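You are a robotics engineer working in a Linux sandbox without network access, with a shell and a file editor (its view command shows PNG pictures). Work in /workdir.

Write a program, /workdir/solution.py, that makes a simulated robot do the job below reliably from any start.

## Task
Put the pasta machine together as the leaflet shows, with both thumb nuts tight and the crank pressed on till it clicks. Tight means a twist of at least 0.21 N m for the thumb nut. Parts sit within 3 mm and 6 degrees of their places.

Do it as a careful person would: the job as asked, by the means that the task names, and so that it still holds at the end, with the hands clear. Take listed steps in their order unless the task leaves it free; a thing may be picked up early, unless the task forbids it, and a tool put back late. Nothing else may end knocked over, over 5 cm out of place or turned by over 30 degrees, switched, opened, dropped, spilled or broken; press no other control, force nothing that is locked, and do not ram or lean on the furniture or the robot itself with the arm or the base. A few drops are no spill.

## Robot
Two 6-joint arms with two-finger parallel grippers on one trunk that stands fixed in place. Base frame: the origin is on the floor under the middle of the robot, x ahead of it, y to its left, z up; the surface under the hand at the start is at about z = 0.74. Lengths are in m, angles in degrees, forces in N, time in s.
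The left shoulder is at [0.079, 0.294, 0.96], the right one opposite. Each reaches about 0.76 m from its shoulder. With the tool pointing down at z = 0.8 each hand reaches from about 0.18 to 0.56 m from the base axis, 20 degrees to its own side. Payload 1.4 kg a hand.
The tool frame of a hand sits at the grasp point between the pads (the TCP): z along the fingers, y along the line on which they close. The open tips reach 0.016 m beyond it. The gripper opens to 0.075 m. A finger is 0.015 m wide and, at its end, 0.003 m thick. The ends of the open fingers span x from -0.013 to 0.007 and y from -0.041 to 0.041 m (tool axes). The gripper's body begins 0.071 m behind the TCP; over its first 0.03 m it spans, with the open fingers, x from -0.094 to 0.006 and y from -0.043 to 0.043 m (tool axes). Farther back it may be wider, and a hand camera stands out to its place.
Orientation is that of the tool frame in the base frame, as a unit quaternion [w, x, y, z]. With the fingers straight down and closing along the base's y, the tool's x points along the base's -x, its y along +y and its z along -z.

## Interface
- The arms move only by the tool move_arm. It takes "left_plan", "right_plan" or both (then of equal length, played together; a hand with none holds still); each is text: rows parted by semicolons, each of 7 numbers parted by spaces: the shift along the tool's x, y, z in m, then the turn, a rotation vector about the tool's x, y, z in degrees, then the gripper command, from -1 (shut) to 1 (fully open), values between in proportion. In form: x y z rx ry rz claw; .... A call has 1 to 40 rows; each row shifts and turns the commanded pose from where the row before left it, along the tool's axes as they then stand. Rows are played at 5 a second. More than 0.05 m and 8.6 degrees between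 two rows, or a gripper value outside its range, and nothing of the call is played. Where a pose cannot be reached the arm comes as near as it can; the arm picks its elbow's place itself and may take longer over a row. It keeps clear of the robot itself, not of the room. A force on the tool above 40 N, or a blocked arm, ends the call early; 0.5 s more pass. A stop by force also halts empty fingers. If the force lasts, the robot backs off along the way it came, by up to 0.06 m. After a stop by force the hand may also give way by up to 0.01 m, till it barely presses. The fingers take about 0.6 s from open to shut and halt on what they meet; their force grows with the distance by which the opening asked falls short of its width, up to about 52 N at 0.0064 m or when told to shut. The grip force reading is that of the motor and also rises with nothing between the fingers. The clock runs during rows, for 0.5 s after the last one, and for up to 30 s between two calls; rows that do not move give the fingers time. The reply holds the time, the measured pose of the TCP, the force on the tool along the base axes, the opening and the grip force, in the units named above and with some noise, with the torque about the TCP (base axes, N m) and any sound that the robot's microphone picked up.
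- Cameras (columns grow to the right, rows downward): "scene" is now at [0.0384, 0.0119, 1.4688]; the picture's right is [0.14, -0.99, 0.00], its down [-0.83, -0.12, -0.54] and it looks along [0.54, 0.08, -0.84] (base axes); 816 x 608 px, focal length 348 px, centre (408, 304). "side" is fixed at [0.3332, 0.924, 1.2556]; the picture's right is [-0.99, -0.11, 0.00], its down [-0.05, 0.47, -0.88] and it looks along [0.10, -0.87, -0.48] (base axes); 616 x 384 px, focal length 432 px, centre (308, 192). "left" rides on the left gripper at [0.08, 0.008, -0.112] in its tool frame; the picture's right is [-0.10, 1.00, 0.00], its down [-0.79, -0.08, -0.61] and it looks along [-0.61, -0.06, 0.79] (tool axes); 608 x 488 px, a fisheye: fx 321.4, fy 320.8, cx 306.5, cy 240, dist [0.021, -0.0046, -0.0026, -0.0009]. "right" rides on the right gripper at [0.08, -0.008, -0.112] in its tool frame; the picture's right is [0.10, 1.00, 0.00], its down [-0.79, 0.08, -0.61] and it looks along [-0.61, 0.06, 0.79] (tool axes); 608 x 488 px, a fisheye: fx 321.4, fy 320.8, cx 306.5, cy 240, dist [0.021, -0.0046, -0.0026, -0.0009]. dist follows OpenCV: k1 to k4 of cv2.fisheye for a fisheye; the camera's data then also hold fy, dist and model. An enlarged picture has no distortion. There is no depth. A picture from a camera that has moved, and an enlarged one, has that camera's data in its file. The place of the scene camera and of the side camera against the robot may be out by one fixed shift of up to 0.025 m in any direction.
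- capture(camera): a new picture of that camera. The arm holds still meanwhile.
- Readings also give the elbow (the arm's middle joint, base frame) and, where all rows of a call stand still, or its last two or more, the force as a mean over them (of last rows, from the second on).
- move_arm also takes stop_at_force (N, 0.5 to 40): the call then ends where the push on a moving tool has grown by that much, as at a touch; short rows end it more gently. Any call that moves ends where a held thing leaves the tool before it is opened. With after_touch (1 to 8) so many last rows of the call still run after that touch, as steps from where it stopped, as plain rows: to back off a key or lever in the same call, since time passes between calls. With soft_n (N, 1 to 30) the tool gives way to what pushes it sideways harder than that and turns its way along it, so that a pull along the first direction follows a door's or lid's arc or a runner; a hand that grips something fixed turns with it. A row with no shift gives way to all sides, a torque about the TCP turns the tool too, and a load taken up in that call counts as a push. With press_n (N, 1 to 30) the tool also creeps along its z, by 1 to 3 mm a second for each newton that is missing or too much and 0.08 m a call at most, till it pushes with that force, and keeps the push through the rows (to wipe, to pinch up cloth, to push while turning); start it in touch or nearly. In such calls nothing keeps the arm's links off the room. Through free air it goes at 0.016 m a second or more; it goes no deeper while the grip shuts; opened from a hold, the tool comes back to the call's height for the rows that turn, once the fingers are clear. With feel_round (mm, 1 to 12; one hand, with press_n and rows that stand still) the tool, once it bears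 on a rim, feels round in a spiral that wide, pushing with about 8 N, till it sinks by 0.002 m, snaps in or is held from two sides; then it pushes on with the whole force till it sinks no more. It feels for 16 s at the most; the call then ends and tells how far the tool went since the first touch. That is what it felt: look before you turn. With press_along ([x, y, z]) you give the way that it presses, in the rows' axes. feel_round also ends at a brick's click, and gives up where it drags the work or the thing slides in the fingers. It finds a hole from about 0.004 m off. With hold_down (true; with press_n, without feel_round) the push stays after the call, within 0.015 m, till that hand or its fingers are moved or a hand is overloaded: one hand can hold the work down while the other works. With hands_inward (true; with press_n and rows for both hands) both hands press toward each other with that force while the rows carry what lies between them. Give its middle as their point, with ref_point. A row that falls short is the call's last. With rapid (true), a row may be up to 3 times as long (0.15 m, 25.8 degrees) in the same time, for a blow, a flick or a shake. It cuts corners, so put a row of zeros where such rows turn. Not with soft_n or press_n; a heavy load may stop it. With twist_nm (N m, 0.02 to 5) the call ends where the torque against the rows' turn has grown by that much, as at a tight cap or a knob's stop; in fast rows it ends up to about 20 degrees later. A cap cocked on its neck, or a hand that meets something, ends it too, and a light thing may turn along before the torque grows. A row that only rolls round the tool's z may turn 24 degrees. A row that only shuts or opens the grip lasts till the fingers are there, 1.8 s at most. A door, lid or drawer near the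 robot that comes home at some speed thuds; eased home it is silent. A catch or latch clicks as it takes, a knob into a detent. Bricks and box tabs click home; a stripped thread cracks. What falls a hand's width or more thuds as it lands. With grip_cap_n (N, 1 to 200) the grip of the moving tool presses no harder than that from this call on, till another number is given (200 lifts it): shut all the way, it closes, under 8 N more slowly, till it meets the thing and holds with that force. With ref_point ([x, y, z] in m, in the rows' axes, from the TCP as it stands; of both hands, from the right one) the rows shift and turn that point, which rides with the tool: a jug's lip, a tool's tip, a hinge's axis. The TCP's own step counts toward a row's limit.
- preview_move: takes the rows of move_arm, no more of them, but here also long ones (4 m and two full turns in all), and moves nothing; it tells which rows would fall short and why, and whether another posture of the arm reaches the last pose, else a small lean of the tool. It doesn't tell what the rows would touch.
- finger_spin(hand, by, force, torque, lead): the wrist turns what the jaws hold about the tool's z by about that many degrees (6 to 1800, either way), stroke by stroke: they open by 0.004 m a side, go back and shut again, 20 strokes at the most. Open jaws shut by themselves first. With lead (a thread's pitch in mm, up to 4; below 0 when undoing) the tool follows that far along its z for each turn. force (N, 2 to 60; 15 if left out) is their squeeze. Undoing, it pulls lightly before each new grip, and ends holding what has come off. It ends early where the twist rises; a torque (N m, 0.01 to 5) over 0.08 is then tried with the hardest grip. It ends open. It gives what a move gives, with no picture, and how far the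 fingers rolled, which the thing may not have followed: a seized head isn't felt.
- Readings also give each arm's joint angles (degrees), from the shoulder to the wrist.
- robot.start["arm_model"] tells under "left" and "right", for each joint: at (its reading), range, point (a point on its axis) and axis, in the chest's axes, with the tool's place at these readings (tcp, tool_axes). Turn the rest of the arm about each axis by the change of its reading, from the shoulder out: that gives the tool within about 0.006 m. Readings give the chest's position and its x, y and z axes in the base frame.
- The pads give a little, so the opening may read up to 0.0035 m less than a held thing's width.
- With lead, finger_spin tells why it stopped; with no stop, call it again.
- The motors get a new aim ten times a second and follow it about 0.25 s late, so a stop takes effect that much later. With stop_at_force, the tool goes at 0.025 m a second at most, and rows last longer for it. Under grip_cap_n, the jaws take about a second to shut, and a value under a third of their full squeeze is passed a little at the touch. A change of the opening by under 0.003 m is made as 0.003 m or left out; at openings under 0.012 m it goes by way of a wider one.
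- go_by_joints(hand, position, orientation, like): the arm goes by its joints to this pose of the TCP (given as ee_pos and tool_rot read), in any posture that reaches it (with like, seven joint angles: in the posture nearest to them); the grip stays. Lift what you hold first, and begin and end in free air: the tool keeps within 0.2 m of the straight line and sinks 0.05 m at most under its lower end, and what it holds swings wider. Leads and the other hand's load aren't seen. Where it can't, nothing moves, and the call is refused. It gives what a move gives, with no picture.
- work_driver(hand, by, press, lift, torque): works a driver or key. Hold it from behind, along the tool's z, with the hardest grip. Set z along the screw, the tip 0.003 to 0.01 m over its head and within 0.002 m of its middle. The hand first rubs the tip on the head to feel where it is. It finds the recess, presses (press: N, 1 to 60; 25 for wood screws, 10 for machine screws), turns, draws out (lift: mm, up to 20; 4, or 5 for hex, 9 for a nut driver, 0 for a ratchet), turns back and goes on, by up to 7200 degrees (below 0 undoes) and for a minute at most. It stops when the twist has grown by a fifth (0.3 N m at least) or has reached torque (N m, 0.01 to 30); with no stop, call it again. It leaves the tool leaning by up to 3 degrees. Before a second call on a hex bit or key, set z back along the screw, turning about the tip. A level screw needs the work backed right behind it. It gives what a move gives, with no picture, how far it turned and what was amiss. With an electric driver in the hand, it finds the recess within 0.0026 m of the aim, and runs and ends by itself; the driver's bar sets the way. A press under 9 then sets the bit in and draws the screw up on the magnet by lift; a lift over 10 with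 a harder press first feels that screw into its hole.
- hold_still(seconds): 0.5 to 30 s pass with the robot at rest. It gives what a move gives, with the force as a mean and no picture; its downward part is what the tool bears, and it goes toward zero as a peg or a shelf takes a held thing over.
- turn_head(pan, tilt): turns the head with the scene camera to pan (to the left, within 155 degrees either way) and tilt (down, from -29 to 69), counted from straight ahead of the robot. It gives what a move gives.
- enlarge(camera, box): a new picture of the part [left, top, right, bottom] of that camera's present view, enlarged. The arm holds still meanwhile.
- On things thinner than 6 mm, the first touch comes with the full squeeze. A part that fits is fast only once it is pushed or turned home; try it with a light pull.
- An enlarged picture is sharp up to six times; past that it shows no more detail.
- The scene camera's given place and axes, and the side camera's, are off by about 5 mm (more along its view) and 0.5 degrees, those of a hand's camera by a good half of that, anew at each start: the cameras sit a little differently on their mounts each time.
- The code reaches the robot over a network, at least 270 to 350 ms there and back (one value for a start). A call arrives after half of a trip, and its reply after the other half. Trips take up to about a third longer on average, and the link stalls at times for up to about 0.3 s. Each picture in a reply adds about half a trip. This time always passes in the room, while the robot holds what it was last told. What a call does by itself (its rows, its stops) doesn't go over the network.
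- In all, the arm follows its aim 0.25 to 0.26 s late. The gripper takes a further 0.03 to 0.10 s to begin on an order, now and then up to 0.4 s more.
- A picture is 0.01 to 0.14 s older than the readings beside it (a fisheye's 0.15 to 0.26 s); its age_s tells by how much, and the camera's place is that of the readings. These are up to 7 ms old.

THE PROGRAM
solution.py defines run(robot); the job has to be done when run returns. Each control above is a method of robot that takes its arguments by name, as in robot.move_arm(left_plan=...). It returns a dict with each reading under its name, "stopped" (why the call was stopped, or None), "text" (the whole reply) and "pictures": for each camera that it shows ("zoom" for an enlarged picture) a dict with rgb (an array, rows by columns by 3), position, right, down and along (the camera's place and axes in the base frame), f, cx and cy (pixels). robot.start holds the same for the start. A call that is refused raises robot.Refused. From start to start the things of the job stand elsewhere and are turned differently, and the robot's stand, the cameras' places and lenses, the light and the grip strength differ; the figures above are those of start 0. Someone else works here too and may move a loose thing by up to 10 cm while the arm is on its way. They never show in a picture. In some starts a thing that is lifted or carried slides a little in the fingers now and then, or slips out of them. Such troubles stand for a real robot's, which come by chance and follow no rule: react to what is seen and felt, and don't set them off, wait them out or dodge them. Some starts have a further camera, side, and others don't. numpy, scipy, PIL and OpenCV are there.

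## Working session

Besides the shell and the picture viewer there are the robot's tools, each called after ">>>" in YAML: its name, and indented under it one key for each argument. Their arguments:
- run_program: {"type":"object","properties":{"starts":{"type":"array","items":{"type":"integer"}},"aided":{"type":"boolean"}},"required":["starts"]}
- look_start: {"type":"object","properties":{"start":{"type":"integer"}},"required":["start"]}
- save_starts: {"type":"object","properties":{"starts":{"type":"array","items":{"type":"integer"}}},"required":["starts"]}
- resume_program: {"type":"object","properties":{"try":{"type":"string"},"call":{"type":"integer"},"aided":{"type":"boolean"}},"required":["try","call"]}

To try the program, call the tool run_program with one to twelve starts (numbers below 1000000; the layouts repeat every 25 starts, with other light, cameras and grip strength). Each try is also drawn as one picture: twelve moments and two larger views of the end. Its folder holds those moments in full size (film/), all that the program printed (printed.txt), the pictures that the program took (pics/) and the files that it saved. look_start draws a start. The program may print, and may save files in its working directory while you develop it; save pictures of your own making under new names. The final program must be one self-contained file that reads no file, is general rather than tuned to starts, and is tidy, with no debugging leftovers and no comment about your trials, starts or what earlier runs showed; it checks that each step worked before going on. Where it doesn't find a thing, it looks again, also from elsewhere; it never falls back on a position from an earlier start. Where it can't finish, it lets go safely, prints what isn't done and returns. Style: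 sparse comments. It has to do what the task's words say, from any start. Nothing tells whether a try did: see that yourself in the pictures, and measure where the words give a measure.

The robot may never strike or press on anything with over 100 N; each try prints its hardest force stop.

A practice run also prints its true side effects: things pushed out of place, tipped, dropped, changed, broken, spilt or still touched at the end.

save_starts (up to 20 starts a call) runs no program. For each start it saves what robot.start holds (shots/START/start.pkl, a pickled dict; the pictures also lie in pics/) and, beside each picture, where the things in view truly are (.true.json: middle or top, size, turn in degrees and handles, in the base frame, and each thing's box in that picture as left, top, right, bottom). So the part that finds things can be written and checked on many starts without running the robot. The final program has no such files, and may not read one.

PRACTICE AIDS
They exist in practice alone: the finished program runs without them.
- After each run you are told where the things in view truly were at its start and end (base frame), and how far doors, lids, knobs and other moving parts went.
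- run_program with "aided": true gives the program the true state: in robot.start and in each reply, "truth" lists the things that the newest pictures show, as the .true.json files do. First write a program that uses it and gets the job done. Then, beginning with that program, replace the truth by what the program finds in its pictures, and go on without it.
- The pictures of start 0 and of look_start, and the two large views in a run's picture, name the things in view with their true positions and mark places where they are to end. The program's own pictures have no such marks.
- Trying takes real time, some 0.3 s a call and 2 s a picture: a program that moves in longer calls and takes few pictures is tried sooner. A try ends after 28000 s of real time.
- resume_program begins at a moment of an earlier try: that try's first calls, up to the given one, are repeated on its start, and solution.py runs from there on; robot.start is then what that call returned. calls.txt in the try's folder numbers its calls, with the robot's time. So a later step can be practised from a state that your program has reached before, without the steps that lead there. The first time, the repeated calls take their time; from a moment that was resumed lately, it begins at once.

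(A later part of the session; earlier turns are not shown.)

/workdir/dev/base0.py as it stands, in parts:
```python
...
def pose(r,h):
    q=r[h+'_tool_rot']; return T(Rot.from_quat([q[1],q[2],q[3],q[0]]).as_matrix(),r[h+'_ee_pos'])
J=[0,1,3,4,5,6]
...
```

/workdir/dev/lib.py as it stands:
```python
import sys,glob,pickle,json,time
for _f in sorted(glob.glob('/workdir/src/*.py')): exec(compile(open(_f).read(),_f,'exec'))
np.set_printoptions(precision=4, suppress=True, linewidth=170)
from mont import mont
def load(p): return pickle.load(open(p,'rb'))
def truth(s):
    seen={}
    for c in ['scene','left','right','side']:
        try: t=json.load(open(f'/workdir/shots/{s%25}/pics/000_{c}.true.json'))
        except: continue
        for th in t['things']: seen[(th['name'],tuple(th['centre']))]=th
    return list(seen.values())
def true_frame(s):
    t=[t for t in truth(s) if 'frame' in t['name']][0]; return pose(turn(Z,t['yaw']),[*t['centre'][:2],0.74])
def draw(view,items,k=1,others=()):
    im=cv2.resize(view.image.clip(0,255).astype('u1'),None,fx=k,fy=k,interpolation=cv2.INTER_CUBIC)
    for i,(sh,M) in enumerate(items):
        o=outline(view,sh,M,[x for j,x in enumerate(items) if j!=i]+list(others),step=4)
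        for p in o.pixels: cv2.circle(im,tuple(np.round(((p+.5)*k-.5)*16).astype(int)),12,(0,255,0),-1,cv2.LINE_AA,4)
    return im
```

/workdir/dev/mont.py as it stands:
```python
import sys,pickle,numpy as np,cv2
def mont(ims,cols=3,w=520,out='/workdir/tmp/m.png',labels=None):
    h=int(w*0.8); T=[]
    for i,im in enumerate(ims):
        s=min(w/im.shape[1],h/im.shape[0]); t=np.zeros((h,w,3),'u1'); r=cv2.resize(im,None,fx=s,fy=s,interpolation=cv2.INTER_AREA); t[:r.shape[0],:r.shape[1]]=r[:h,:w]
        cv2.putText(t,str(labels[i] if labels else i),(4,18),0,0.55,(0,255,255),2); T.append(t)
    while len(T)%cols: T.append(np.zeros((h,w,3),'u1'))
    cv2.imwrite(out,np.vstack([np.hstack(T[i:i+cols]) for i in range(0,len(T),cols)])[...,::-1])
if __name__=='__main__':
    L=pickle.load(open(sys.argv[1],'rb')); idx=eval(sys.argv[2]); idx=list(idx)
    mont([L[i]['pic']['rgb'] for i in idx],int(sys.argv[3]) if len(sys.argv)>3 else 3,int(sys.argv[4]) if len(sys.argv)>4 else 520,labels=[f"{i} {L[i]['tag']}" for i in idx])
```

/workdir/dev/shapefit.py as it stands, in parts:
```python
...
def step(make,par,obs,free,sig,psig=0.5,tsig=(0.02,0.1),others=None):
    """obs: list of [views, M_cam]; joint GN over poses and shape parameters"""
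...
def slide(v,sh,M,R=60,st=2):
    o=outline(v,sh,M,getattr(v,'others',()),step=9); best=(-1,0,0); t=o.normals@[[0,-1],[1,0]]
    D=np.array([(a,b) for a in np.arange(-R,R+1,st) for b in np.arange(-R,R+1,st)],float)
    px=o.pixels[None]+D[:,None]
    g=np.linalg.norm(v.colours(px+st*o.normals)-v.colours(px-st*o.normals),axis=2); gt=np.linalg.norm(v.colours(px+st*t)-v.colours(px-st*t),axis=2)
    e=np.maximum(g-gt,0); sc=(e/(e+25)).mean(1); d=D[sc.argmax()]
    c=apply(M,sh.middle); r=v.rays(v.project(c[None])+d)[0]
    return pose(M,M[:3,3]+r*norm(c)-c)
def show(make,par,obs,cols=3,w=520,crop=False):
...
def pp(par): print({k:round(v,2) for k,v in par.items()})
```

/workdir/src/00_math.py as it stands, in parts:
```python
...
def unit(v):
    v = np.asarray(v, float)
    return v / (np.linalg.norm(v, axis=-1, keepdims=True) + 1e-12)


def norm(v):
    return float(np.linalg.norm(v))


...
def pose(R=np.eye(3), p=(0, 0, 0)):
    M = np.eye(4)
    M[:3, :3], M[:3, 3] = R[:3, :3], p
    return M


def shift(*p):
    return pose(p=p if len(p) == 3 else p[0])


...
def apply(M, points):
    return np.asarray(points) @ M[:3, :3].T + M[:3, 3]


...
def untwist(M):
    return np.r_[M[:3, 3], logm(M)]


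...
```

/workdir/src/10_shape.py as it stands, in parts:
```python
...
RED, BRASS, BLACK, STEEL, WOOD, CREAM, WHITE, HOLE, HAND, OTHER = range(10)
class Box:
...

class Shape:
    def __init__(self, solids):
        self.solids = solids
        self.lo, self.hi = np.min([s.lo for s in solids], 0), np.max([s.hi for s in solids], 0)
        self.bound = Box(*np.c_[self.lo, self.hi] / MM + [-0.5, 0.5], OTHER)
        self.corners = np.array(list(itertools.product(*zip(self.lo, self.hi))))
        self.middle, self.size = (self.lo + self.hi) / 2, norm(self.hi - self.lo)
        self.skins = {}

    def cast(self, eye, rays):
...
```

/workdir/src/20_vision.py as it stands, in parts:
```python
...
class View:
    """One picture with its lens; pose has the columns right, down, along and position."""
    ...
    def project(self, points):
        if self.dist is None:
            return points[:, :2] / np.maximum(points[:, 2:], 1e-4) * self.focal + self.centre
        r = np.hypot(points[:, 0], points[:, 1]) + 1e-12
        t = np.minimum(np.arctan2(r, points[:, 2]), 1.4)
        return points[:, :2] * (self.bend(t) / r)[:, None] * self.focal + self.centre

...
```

```bash
cd /workdir; cat > dev/rect.py <<'EOF'
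from lib import *
def rect(v,M,ua,va,ur,vr,k=4,grid=10,gain=1):
    """rectify the plane through M's origin spanned by its axes ua,va (mm ranges)"""
    us=np.arange(ur[0],ur[1],1/k); vs=np.arange(vr[0],vr[1],1/k); U,V=np.meshgrid(us,vs)
    P=np.zeros((U.size,3)); P[:,ua]=U.ravel()*MM; P[:,va]=V.ravel()*MM
    px=v.project(apply(M,P)).reshape(*U.shape,2).astype('f4')
    im=(255*(cv2.remap(v.image,px,None,cv2.INTER_CUBIC).clip(0,255)/255)**(1/gain)).astype('u1'); ov=im.copy()
    for u in range(int(np.ceil(ur[0]/grid))*grid,ur[1],grid):
        x=int((u-ur[0])*k); cv2.line(ov,(x,0),(x,len(vs)),(0,255,255),1)
    for w in range(int(np.ceil(vr[0]/grid))*grid,vr[1],grid):
        y=int((w-vr[0])*k); cv2.line(ov,(0,y),(len(us),y),(0,255,255),1)
    im=cv2.addWeighted(im,.7,ov,.3,0)
    for u in range(int(np.ceil(ur[0]/grid/2))*grid*2,ur[1],2*grid): cv2.putText(im,str(u),(int((u-ur[0])*k)-8,12),0,0.4,(255,0,0),1)
    for w in range(int(np.ceil(vr[0]/grid/2))*grid*2,vr[1],2*grid): cv2.putText(im,str(w),(0,int((w-vr[0])*k)+4),0,0.4,(255,0,0),1)
    return im
def toolpose(r,h):
    q=r[h+'_tool_rot']; return pose(Rotation.from_quat([q[1],q[2],q[3],q[0]]).as_matrix(),r[h+'_ee_pos'])
EOF
python3 - <<'EOF'
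import sys; sys.path.insert(0,'dev')
from rect import *
L=load('runs/009_start3/log.pkl'); ims=[]
for i,va in((1,1),(3,1),(5,0),(7,0)):
    v=View(L[i]['pic']); M=inv(v.pose)@toolpose(L[i]['r'],'right')
    ims.append(rect(v,M,2,va,(-200,40),(-120,120),3,gain=1.6))
cv2.imwrite('tmp/m.png',np.vstack([np.hstack(ims[:2]),np.hstack(ims[2:])])[...,::-1])
EOF
```

```text
(no output)
```

View /workdir/tmp/m.png

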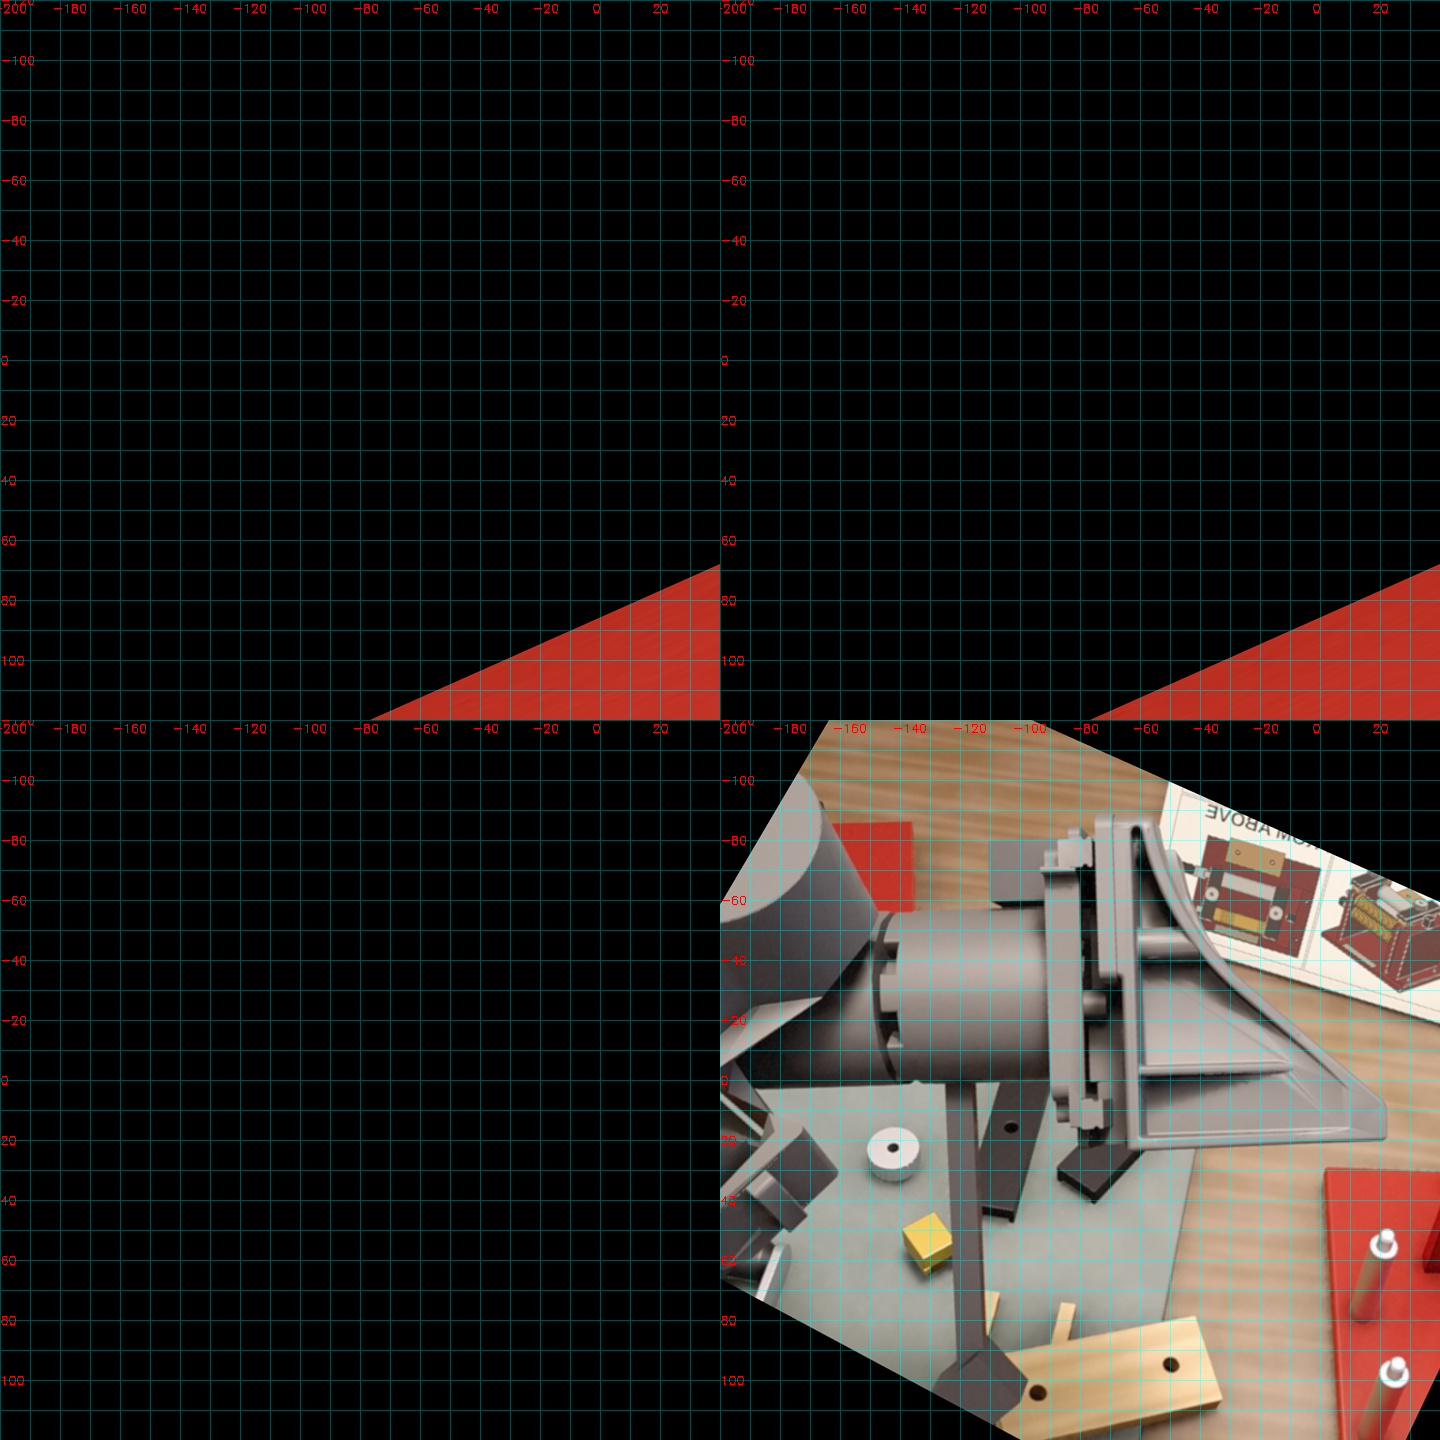

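```bash
cd /workdir
python3 - <<'EOF'
import sys; sys.path.insert(0,'dev')
from rect import *
ims=[]
for f,i,h in (('runs/005_start0/log.pkl',9,'left'),('runs/009_start3/log.pkl',4,'right')):
    L=load(f); v=View(L[i]['pic']); M=inv(v.pose)@toolpose(L[i]['r'],h); print(h,L[i]['r'][h+'_finger_gap'],inv(M)[:3,3],M[:3,:3])
    ims.append(rect(v,M@shift(0.0065,0,0),1,2,(-90,90),(-110,30),4,gain=1.8))
cv2.imwrite('tmp/m.png',np.hstack(ims)[...,::-1])
EOF
```

```text
left 0.075 [ 0.0787  0.009  -0.1117] [[-0.1003  0.995   0.0028]
 [-0.7857 -0.0775 -0.6137]
 [-0.6104 -0.0637  0.7896]]
right 0.0749 [ 0.0804 -0.0069 -0.1114] [[ 0.0953  0.9954  0.0007]
 [-0.7875  0.0758 -0.6117]
 [-0.609   0.0578  0.7911]]
```

View /workdir/tmp/m.png

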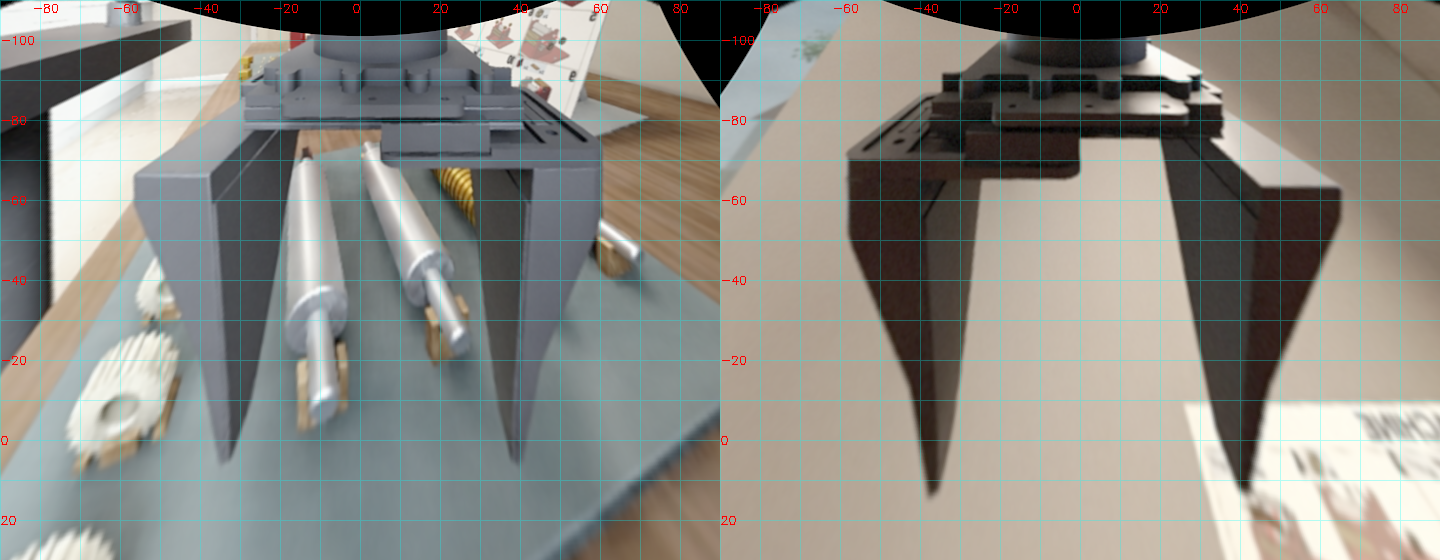

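```bash
cd /workdir; python3 - <<'EOF'
s=open('src/10_shape.py').read()
s=s.replace('''class Shape:
''','''class Taper:
    """The solid between two rectangles, each given as (xs, ys, z)."""

    def __init__(self, first, second, material):
        self.vertices = np.array([[(xs[i], ys[j], z) for i, j in ((0, 0), (1, 0), (1, 1), (0, 1))]
                                  for xs, ys, z in (first, second)], float) * MM
        a, b = self.vertices
        self.lines = [(ring[i - 1], ring[i]) for ring in (a, b) for i in range(4)] + list(zip(a, b))
        faces = [(a[0], a[1], a[2]), (b[0], b[1], b[2])] + [(a[i - 1], a[i], b[i]) for i in range(4)]
        normals = unit([np.cross(q - p, r - p) for p, q, r in faces])
        offsets = (normals * [p for p, _, _ in faces]).sum(1)
        sign = np.sign(offsets - normals @ self.vertices.mean((0, 1)))
        self.normals, self.offsets = normals * sign[:, None], offsets * sign
        self.lo, self.hi, self.material = self.vertices.min((0, 1)), self.vertices.max((0, 1)), material

    def cast(self, eye, rays):
        slope = rays @ self.normals.T
        t = (self.offsets - self.normals @ eye) / np.where(slope == 0, 1e-12, slope)
        enter, leave = np.where(slope < 0, t, -np.inf), np.where(slope < 0, np.inf, t).min(1)
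        t = enter.max(1)
        return np.where((t < leave) & (t > 0), t, np.inf), self.normals[enter.argmax(1)]

    def distance(self, points):
        return (points @ self.normals.T - self.offsets).max(1)

    def edges(self, eye, spacing):
        for a, b in self.lines:
            n = int(np.ceil(norm(b - a) / spacing))
            yield a + np.outer((np.arange(n) + 0.5) / n, b - a), np.tile(unit(b - a), (n, 1))

    def skin(self, spacing):
        rings = np.linspace(*self.vertices, int((self.hi[2] - self.lo[2]) / spacing) + 2)
        return np.vstack([np.linspace(ring[i - 1], ring[i], int(norm(ring[i] - ring[i - 1]) / spacing) + 1,
                                      endpoint=False) for ring in rings for i in range(4)])


class Shape:
''')
open('src/10_shape.py','w').write(s)
EOF
cat > dev/fit_finger.py <<'EOF'
from shapefit import *
from rect import toolpose
def make(p):
    S=[]
    for s in(-1,1):
        y=lambda a,b:(s*(37.5+a),s*(37.5+b))
        rings=[((p['a0'],p['x0']),y(0,p['t0']),16),((p['a1'],p['x1']),y(p['i1'],p['t1']),p['z1']),((p['a2'],p['x2']),y(p['i2'],p['t2']),p['z2']),((p['a3'],p['x2']),y(p['i2'],p['t3']),p['z3'])]
        S+=[Taper(a,b,HAND) for a,b in zip(rings,rings[1:])]
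    return Shape(S)
body=Shape([Box((-94,9),(-43,43),(-101,-71),HAND),Box((-94,9),(-60,60),(-78,-62),HAND)])
par=dict(a0=-6,x0=6.5,t0=3,a1=-27,x1=6.5,i1=0.3,t1=7,z1=-10,a2=-62,x2=6.5,i2=2,t2=21,z2=-47,a3=-94,t3=21,z3=-62)
obs=[];M0=[]
for s in range(25):
    r=load(f'shots/{s}/start.pkl')
    for h in('left','right'):
        v=View(r['pictures'][h]); M=inv(v.pose)@toolpose(r,h); M0.append(M); M=slide(v,make(par),M,24,2); obs.append([[v],M])
for sg in(5,4,3,3,2,2): sup=step(make,par,obs,[],sg,tsig=(0.01,1e-4))
for sg in(3,3,2,2,2,1.5,1.5,1.2,1,1,1,1,1,1): sup=step(make,par,obs,[k for k in par if k not in('x0','a3')],sg,psig=1,tsig=(0.01,1e-4 if sg>1.2 else 1e-3))
print(sup); pp(par)
D=np.array([untwist(inv(a)@o[1]) for a,o in zip(M0,obs)]); print(np.median(D,0)*1e3,D.std(0)*1e3)
show(make,par,obs[:2],2,760)
EOF
time python3 dev/fit_finger.py
```

```text
[0.49, 0.35, 0.44, 0.47, 0.48, 0.31, 0.43, 0.43, 0.42, 0.4, 0.47, 0.44, 0.48, 0.47, 0.3, 0.35, 0.29, 0.43, 0.29, 0.41, 0.48, 0.51, 0.26, 0.42, 0.47, 0.42, 0.45, 0.4, 0.48, 0.4, 0.46, 0.42, 0.49, 0.45, 0.47, 0.42, 0.45, 0.42, 0.48, 0.43, 0.48, 0.44, 0.26, 0.43, 0.42, 0.45, 0.43, 0.28, 0.38, 0.46]
{'a0': -3.34, 'x0': 6.5, 't0': 4.02, 'a1': -16.63, 'x1': 3.33, 'i1': 1.04, 't1': 3.98, 'z1': 9.18, 'a2': -73.2, 'x2': 4.58, 'i2': 6.05, 't2': 24.25, 'z2': -45.65, 'a3': -94, 't3': 26.91, 'z3': -59.66}
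[ 0.4833  0.0714  0.0287  0.2501  0.2221 -0.3389] [2.3949 1.9943 2.1726 3.2051 1.518  2.2   ]
real	0m26.735s
user	0m26.399s
sys	0m0.412s
```

View /workdir/tmp/m.png

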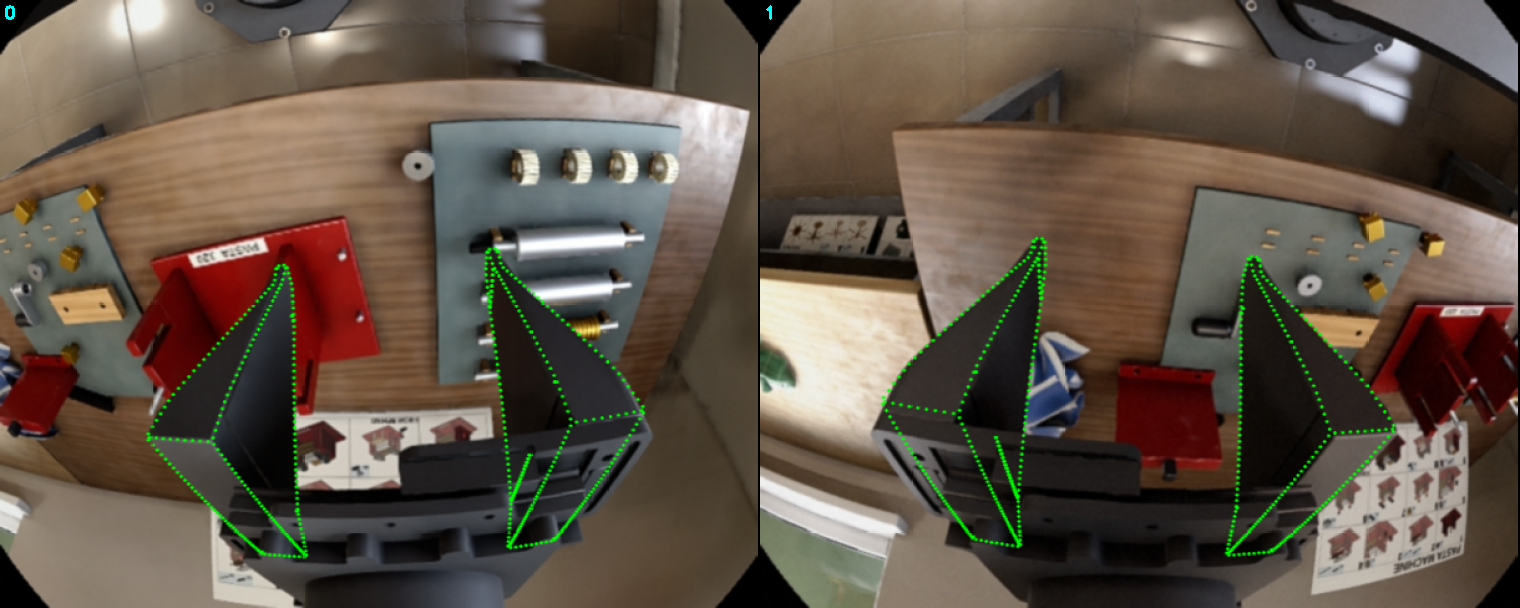

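```bash
cd /workdir; cat > dev/fit_frame2.py <<'EOF'
from shapefit import *
from rect import toolpose
src=open('dev/fit_frame.py').read(); exec(src[src.index('def make'):src.index('par=dict')])
par={'b': 12, 'fb': 2, 'xl': -51.22, 'xr': 81.35, 't': 6, 'yc': -18.35, 'w': 60.16, 's': 36.17, 'sw': 6.4, 'zs': 73.53, 'zt': 132.74, 'ft': 0.54, 'zstud': 166, 'rs': 3, 'px': 15.01, 'pd': 35.15, 'py': 78.11, 'pz': 81.82, 'pr': 6.97, 'pz2': 92.04, 'pr2': 3.79, 'dx': -104.64, 'dd': 40.16, 'dz': 24.82, 'dr': 3.98, 'l0': -30.33, 'l1': 60.34, 'l2': -90.72, 'l3': -74.5}
S=[Box((-94,12),(-45,45),(-101,-66),HAND),Box((-94,9),(-64,64),(-78,-60),HAND)]
for s in(-1,1):
    y=lambda a,b:(s*(37.5+a),s*(37.5+b)); S+=[Taper(((-9,10),y(-3,7),19),((-80,10),y(-2,28),-48),HAND),Box((-94,10),y(-2,29),(-70,-48),HAND)]
hand=Shape(S); obs=[]; meta=[]
for s in(6,23,31):
    L=load(f'runs/008_start{s}/log.pkl'); F=true_frame(s)
    for i,l in enumerate(L):
        if l['tag']!='hand': continue
        h=l['cam']; vs=[View(l['pic']),View(L[i+1]['pic'])]; Tl=toolpose(l['r'],h)
        for v in vs: v.others=[(hand,inv(v.pose)@Tl)]
        M=slide(vs[0],make(par),inv(vs[0].pose)@F,36,2); obs.append([vs[:1],M]); meta.append((s,h,l,vs))
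for sg in(7,6,5,4,4,3,3,2,2,1.5): sup=step(make,par,obs,[],sg)
print(sup)
keep=[i for i,s in enumerate(sup) if s>0.55]; obs=[obs[i] for i in keep]; meta=[meta[i] for i in keep]
for o,m in zip(obs,meta): o[0]=m[3]; m[3][1].k=1.5
for sg in(2,1.5,1.5,1.2,1,1,1,1,.8,.8,.8): sup=step(make,par,obs,[k for k in par if k not in('zstud','rs')],sg,psig=1)
pp(par); print(sup)
pickle.dump([(m[0],m[1],m[2]['r'],m[2]['cmd'],m[3][0].pose,o[1]) for o,m in zip(obs,meta)],open('data/handerr.pkl','wb'))
for o in obs: o[0]=o[0][::-1]
show(make,par,obs[1:60:10],3,560)
EOF
time python3 dev/fit_frame2.py
```

```text
[0.8, 0.75, 0.8, 0.81, 0.73, 0.77, 0.75, 0.72, 0.79, 0.75, 0.75, 0.79, 0.7, 0.78, 0.82, 0.78, 0.78, 0.81, 0.8, 0.82, 0.82, 0.79, 0.81, 0.77, 0.75, 0.75, 0.75, 0.82, 0.83, 0.83, 0.75, 0.79, 0.84, 0.82, 0.82, 0.77, 0.78, 0.82, 0.78, 0.73, 0.8, 0.81, 0.79, 0.71, 0.75, 0.44, 0.76, 0.78, 0.8, 0.81, 0.75, 0.74, 0.7, 0.72, 0.8, 0.78, 0.79, 0.78, 0.8, 0.81, 0.73, 0.78, 0.78, 0.74, 0.8, 0.72, 0.75, 0.79, 0.74, 0.77, 0.81, 0.78, 0.8, 0.81, 0.81, 0.81, 0.83, 0.78, 0.81, 0.78, 0.74, 0.76, 0.74, 0.8]
{'b': 14.35, 'fb': 6.4, 'xl': -51.22, 'xr': 81.11, 't': 5.98, 'yc': -19.17, 'w': 60.02, 's': 36.03, 'sw': 6.34, 'zs': 75.18, 'zt': 134.6, 'ft': 0.68, 'zstud': 166, 'rs': 3, 'px': 14.91, 'pd': 35.06, 'py': 76.99, 'pz': 83.99, 'pr': 6.88, 'pz2': 94.03, 'pr2': 3.75, 'dx': -104.37, 'dd': 40.08, 'dz': 26.93, 'dr': 3.92, 'l0': -30.21, 'l1': 60.12, 'l2': -91.55, 'l3': -75.1}
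[1.1, 1.11, 1.18, 1.17, 1.02, 1.22, 1.21, 1.04, 1.18, 1.06, 1.11, 1.2, 1.0, 1.2, 1.15, 1.14, 1.22, 1.2, 1.17, 1.2, 1.19, 1.13, 1.2, 1.18, 1.06, 1.12, 1.09, 1.2, 1.22, 1.2, 1.13, 1.18, 1.21, 1.19, 1.23, 1.19, 1.15, 1.23, 1.2, 1.08, 1.18, 1.18, 1.09, 1.1, 1.11, 1.13, 1.09, 1.17, 1.25, 1.1, 1.09, 1.0, 1.07, 1.23, 1.11, 1.06, 1.16, 1.21, 1.17, 1.06, 1.25, 1.26, 1.09, 1.2, 1.06, 1.12, 1.22, 1.06, 1.2, 1.15, 1.16, 1.25, 1.2, 1.2, 1.2, 1.21, 1.13, 1.21, 1.23, 1.06, 1.15, 1.1, 1.2]
real	3m32.094s
user	3m38.366s
sys	0m1.536s
```

View /workdir/tmp/m.png

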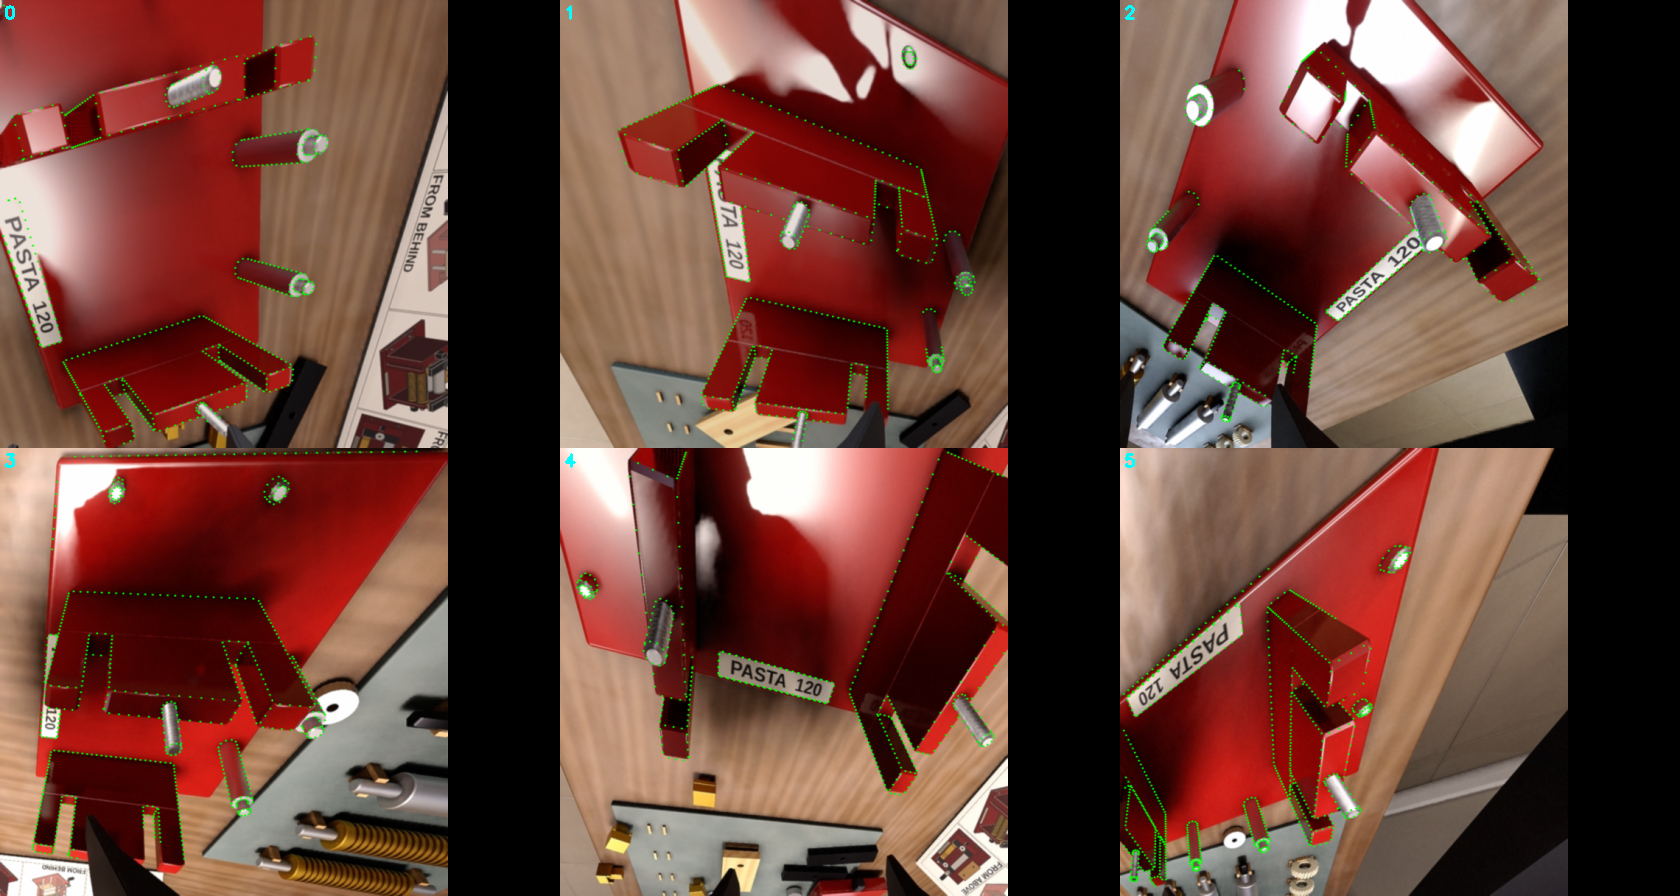

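```bash
cd /workdir && ls -la . src dev data runs && wc -l src/* dev/*
```

```text
.:
total 48
drwxr-xr-x 10 agent agent 4096 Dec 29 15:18 .
drwxr-xr-x 22 root  root  4096 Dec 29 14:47 ..
drwxr-xr-x  2 agent agent 4096 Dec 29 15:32 data
drwxr-xr-x  3 agent agent 4096 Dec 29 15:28 dev
drwxr-xr-x  2 agent agent 4096 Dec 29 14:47 pics
drwxr-xr-x 22 agent agent 4096 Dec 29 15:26 runs
drwxr-xr-x 27 agent agent 4096 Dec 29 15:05 shots
-rw-r--r--  1 agent agent  920 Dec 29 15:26 solution.py
drwxr-xr-x  2 agent agent 4096 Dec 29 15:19 src
drwxr-xr-x  3 agent agent 4096 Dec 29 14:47 start0
drwxr-xr-x  2 agent agent 4096 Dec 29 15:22 tmp

data:
total 140
drwxr-xr-x  2 agent agent   4096 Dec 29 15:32 .
drwxr-xr-x 10 agent agent   4096 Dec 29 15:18 ..
-rw-r--r--  1 agent agent 132420 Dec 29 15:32 handerr.pkl

dev:
total 52
drwxr-xr-x  3 agent agent 4096 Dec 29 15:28 .
drwxr-xr-x 10 agent agent 4096 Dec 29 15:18 ..
drwxr-xr-x  2 agent agent 4096 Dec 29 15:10 __pycache__
-rw-r--r--  1 agent agent 4402 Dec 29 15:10 base0.py
-rw-r--r--  1 agent agent  252 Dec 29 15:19 build.py
-rw-r--r--  1 agent agent 1209 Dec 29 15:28 fit_finger.py
-rw-r--r--  1 agent agent 1502 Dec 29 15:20 fit_frame.py
-rw-r--r--  1 agent agent 1716 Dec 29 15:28 fit_frame2.py
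-rw-r--r--  1 agent agent 1060 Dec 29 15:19 lib.py
-rw-r--r--  1 agent agent  851 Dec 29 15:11 mont.py
-rw-r--r--  1 agent agent 1194 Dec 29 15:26 rect.py
-rw-r--r--  1 agent agent 3590 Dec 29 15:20 shapefit.py

runs:
total 88
drwxr-xr-x 22 agent agent 4096 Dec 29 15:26 .
drwxr-xr-x 10 agent agent 4096 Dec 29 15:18 ..
drwxr-xr-x  4 agent agent 4096 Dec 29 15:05 003_start0
drwxr-xr-x  4 agent agent 4096 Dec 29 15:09 004_start0
drwxr-xr-x  4 agent agent 4096 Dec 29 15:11 005_start0
drwxr-xr-x  4 agent agent 4096 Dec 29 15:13 006_start0
drwxr-xr-x  4 agent agent 4096 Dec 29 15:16 007_start0
drwxr-xr-x  4 agent agent 4096 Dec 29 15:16 007_start1
drwxr-xr-x  4 agent agent 4096 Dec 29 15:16 007_start10
drwxr-xr-x  4 agent agent 4096 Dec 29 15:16 007_start11
drwxr-xr-x  4 agent agent 4096 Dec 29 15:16 007_start2
drwxr-xr-x  4 agent agent 4096 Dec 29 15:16 007_start3
drwxr-xr-x  4 agent agent 4096 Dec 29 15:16 007_start4
drwxr-xr-x  4 agent agent 4096 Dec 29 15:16 007_start5
drwxr-xr-x  4 agent agent 4096 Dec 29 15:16 007_start6
drwxr-xr-x  4 agent agent 4096 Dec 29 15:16 007_start7
drwxr-xr-x  4 agent agent 4096 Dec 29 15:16 007_start8
drwxr-xr-x  4 agent agent 4096 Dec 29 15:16 007_start9
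drwxr-xr-x  4 agent agent 4096 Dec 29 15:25 008_start23
drwxr-xr-x  4 agent agent 4096 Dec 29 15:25 008_start31
drwxr-xr-x  4 agent agent 4096 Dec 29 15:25 008_start6
drwxr-xr-x  4 agent agent 4096 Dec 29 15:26 009_start3

src:
total 32
drwxr-xr-x  2 agent agent 4096 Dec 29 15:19 .
drwxr-xr-x 10 agent agent 4096 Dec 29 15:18 ..
-rw-r--r--  1 agent agent 2024 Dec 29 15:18 00_math.py
-rw-r--r--  1 agent agent 9120 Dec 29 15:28 10_shape.py
-rw-r--r--  1 agent agent 4529 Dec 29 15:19 20_vision.py
     95 src/00_math.py
    183 src/10_shape.py
     87 src/20_vision.py
      0 dev/__pycache__
     87 dev/base0.py
      5 dev/build.py
     21 dev/fit_finger.py
     22 dev/fit_frame.py
     24 dev/fit_frame2.py
     20 dev/lib.py
     11 dev/mont.py
     17 dev/rect.py
     58 dev/shapefit.py
    630 totalwc: dev/__pycache__: Is a directory
```

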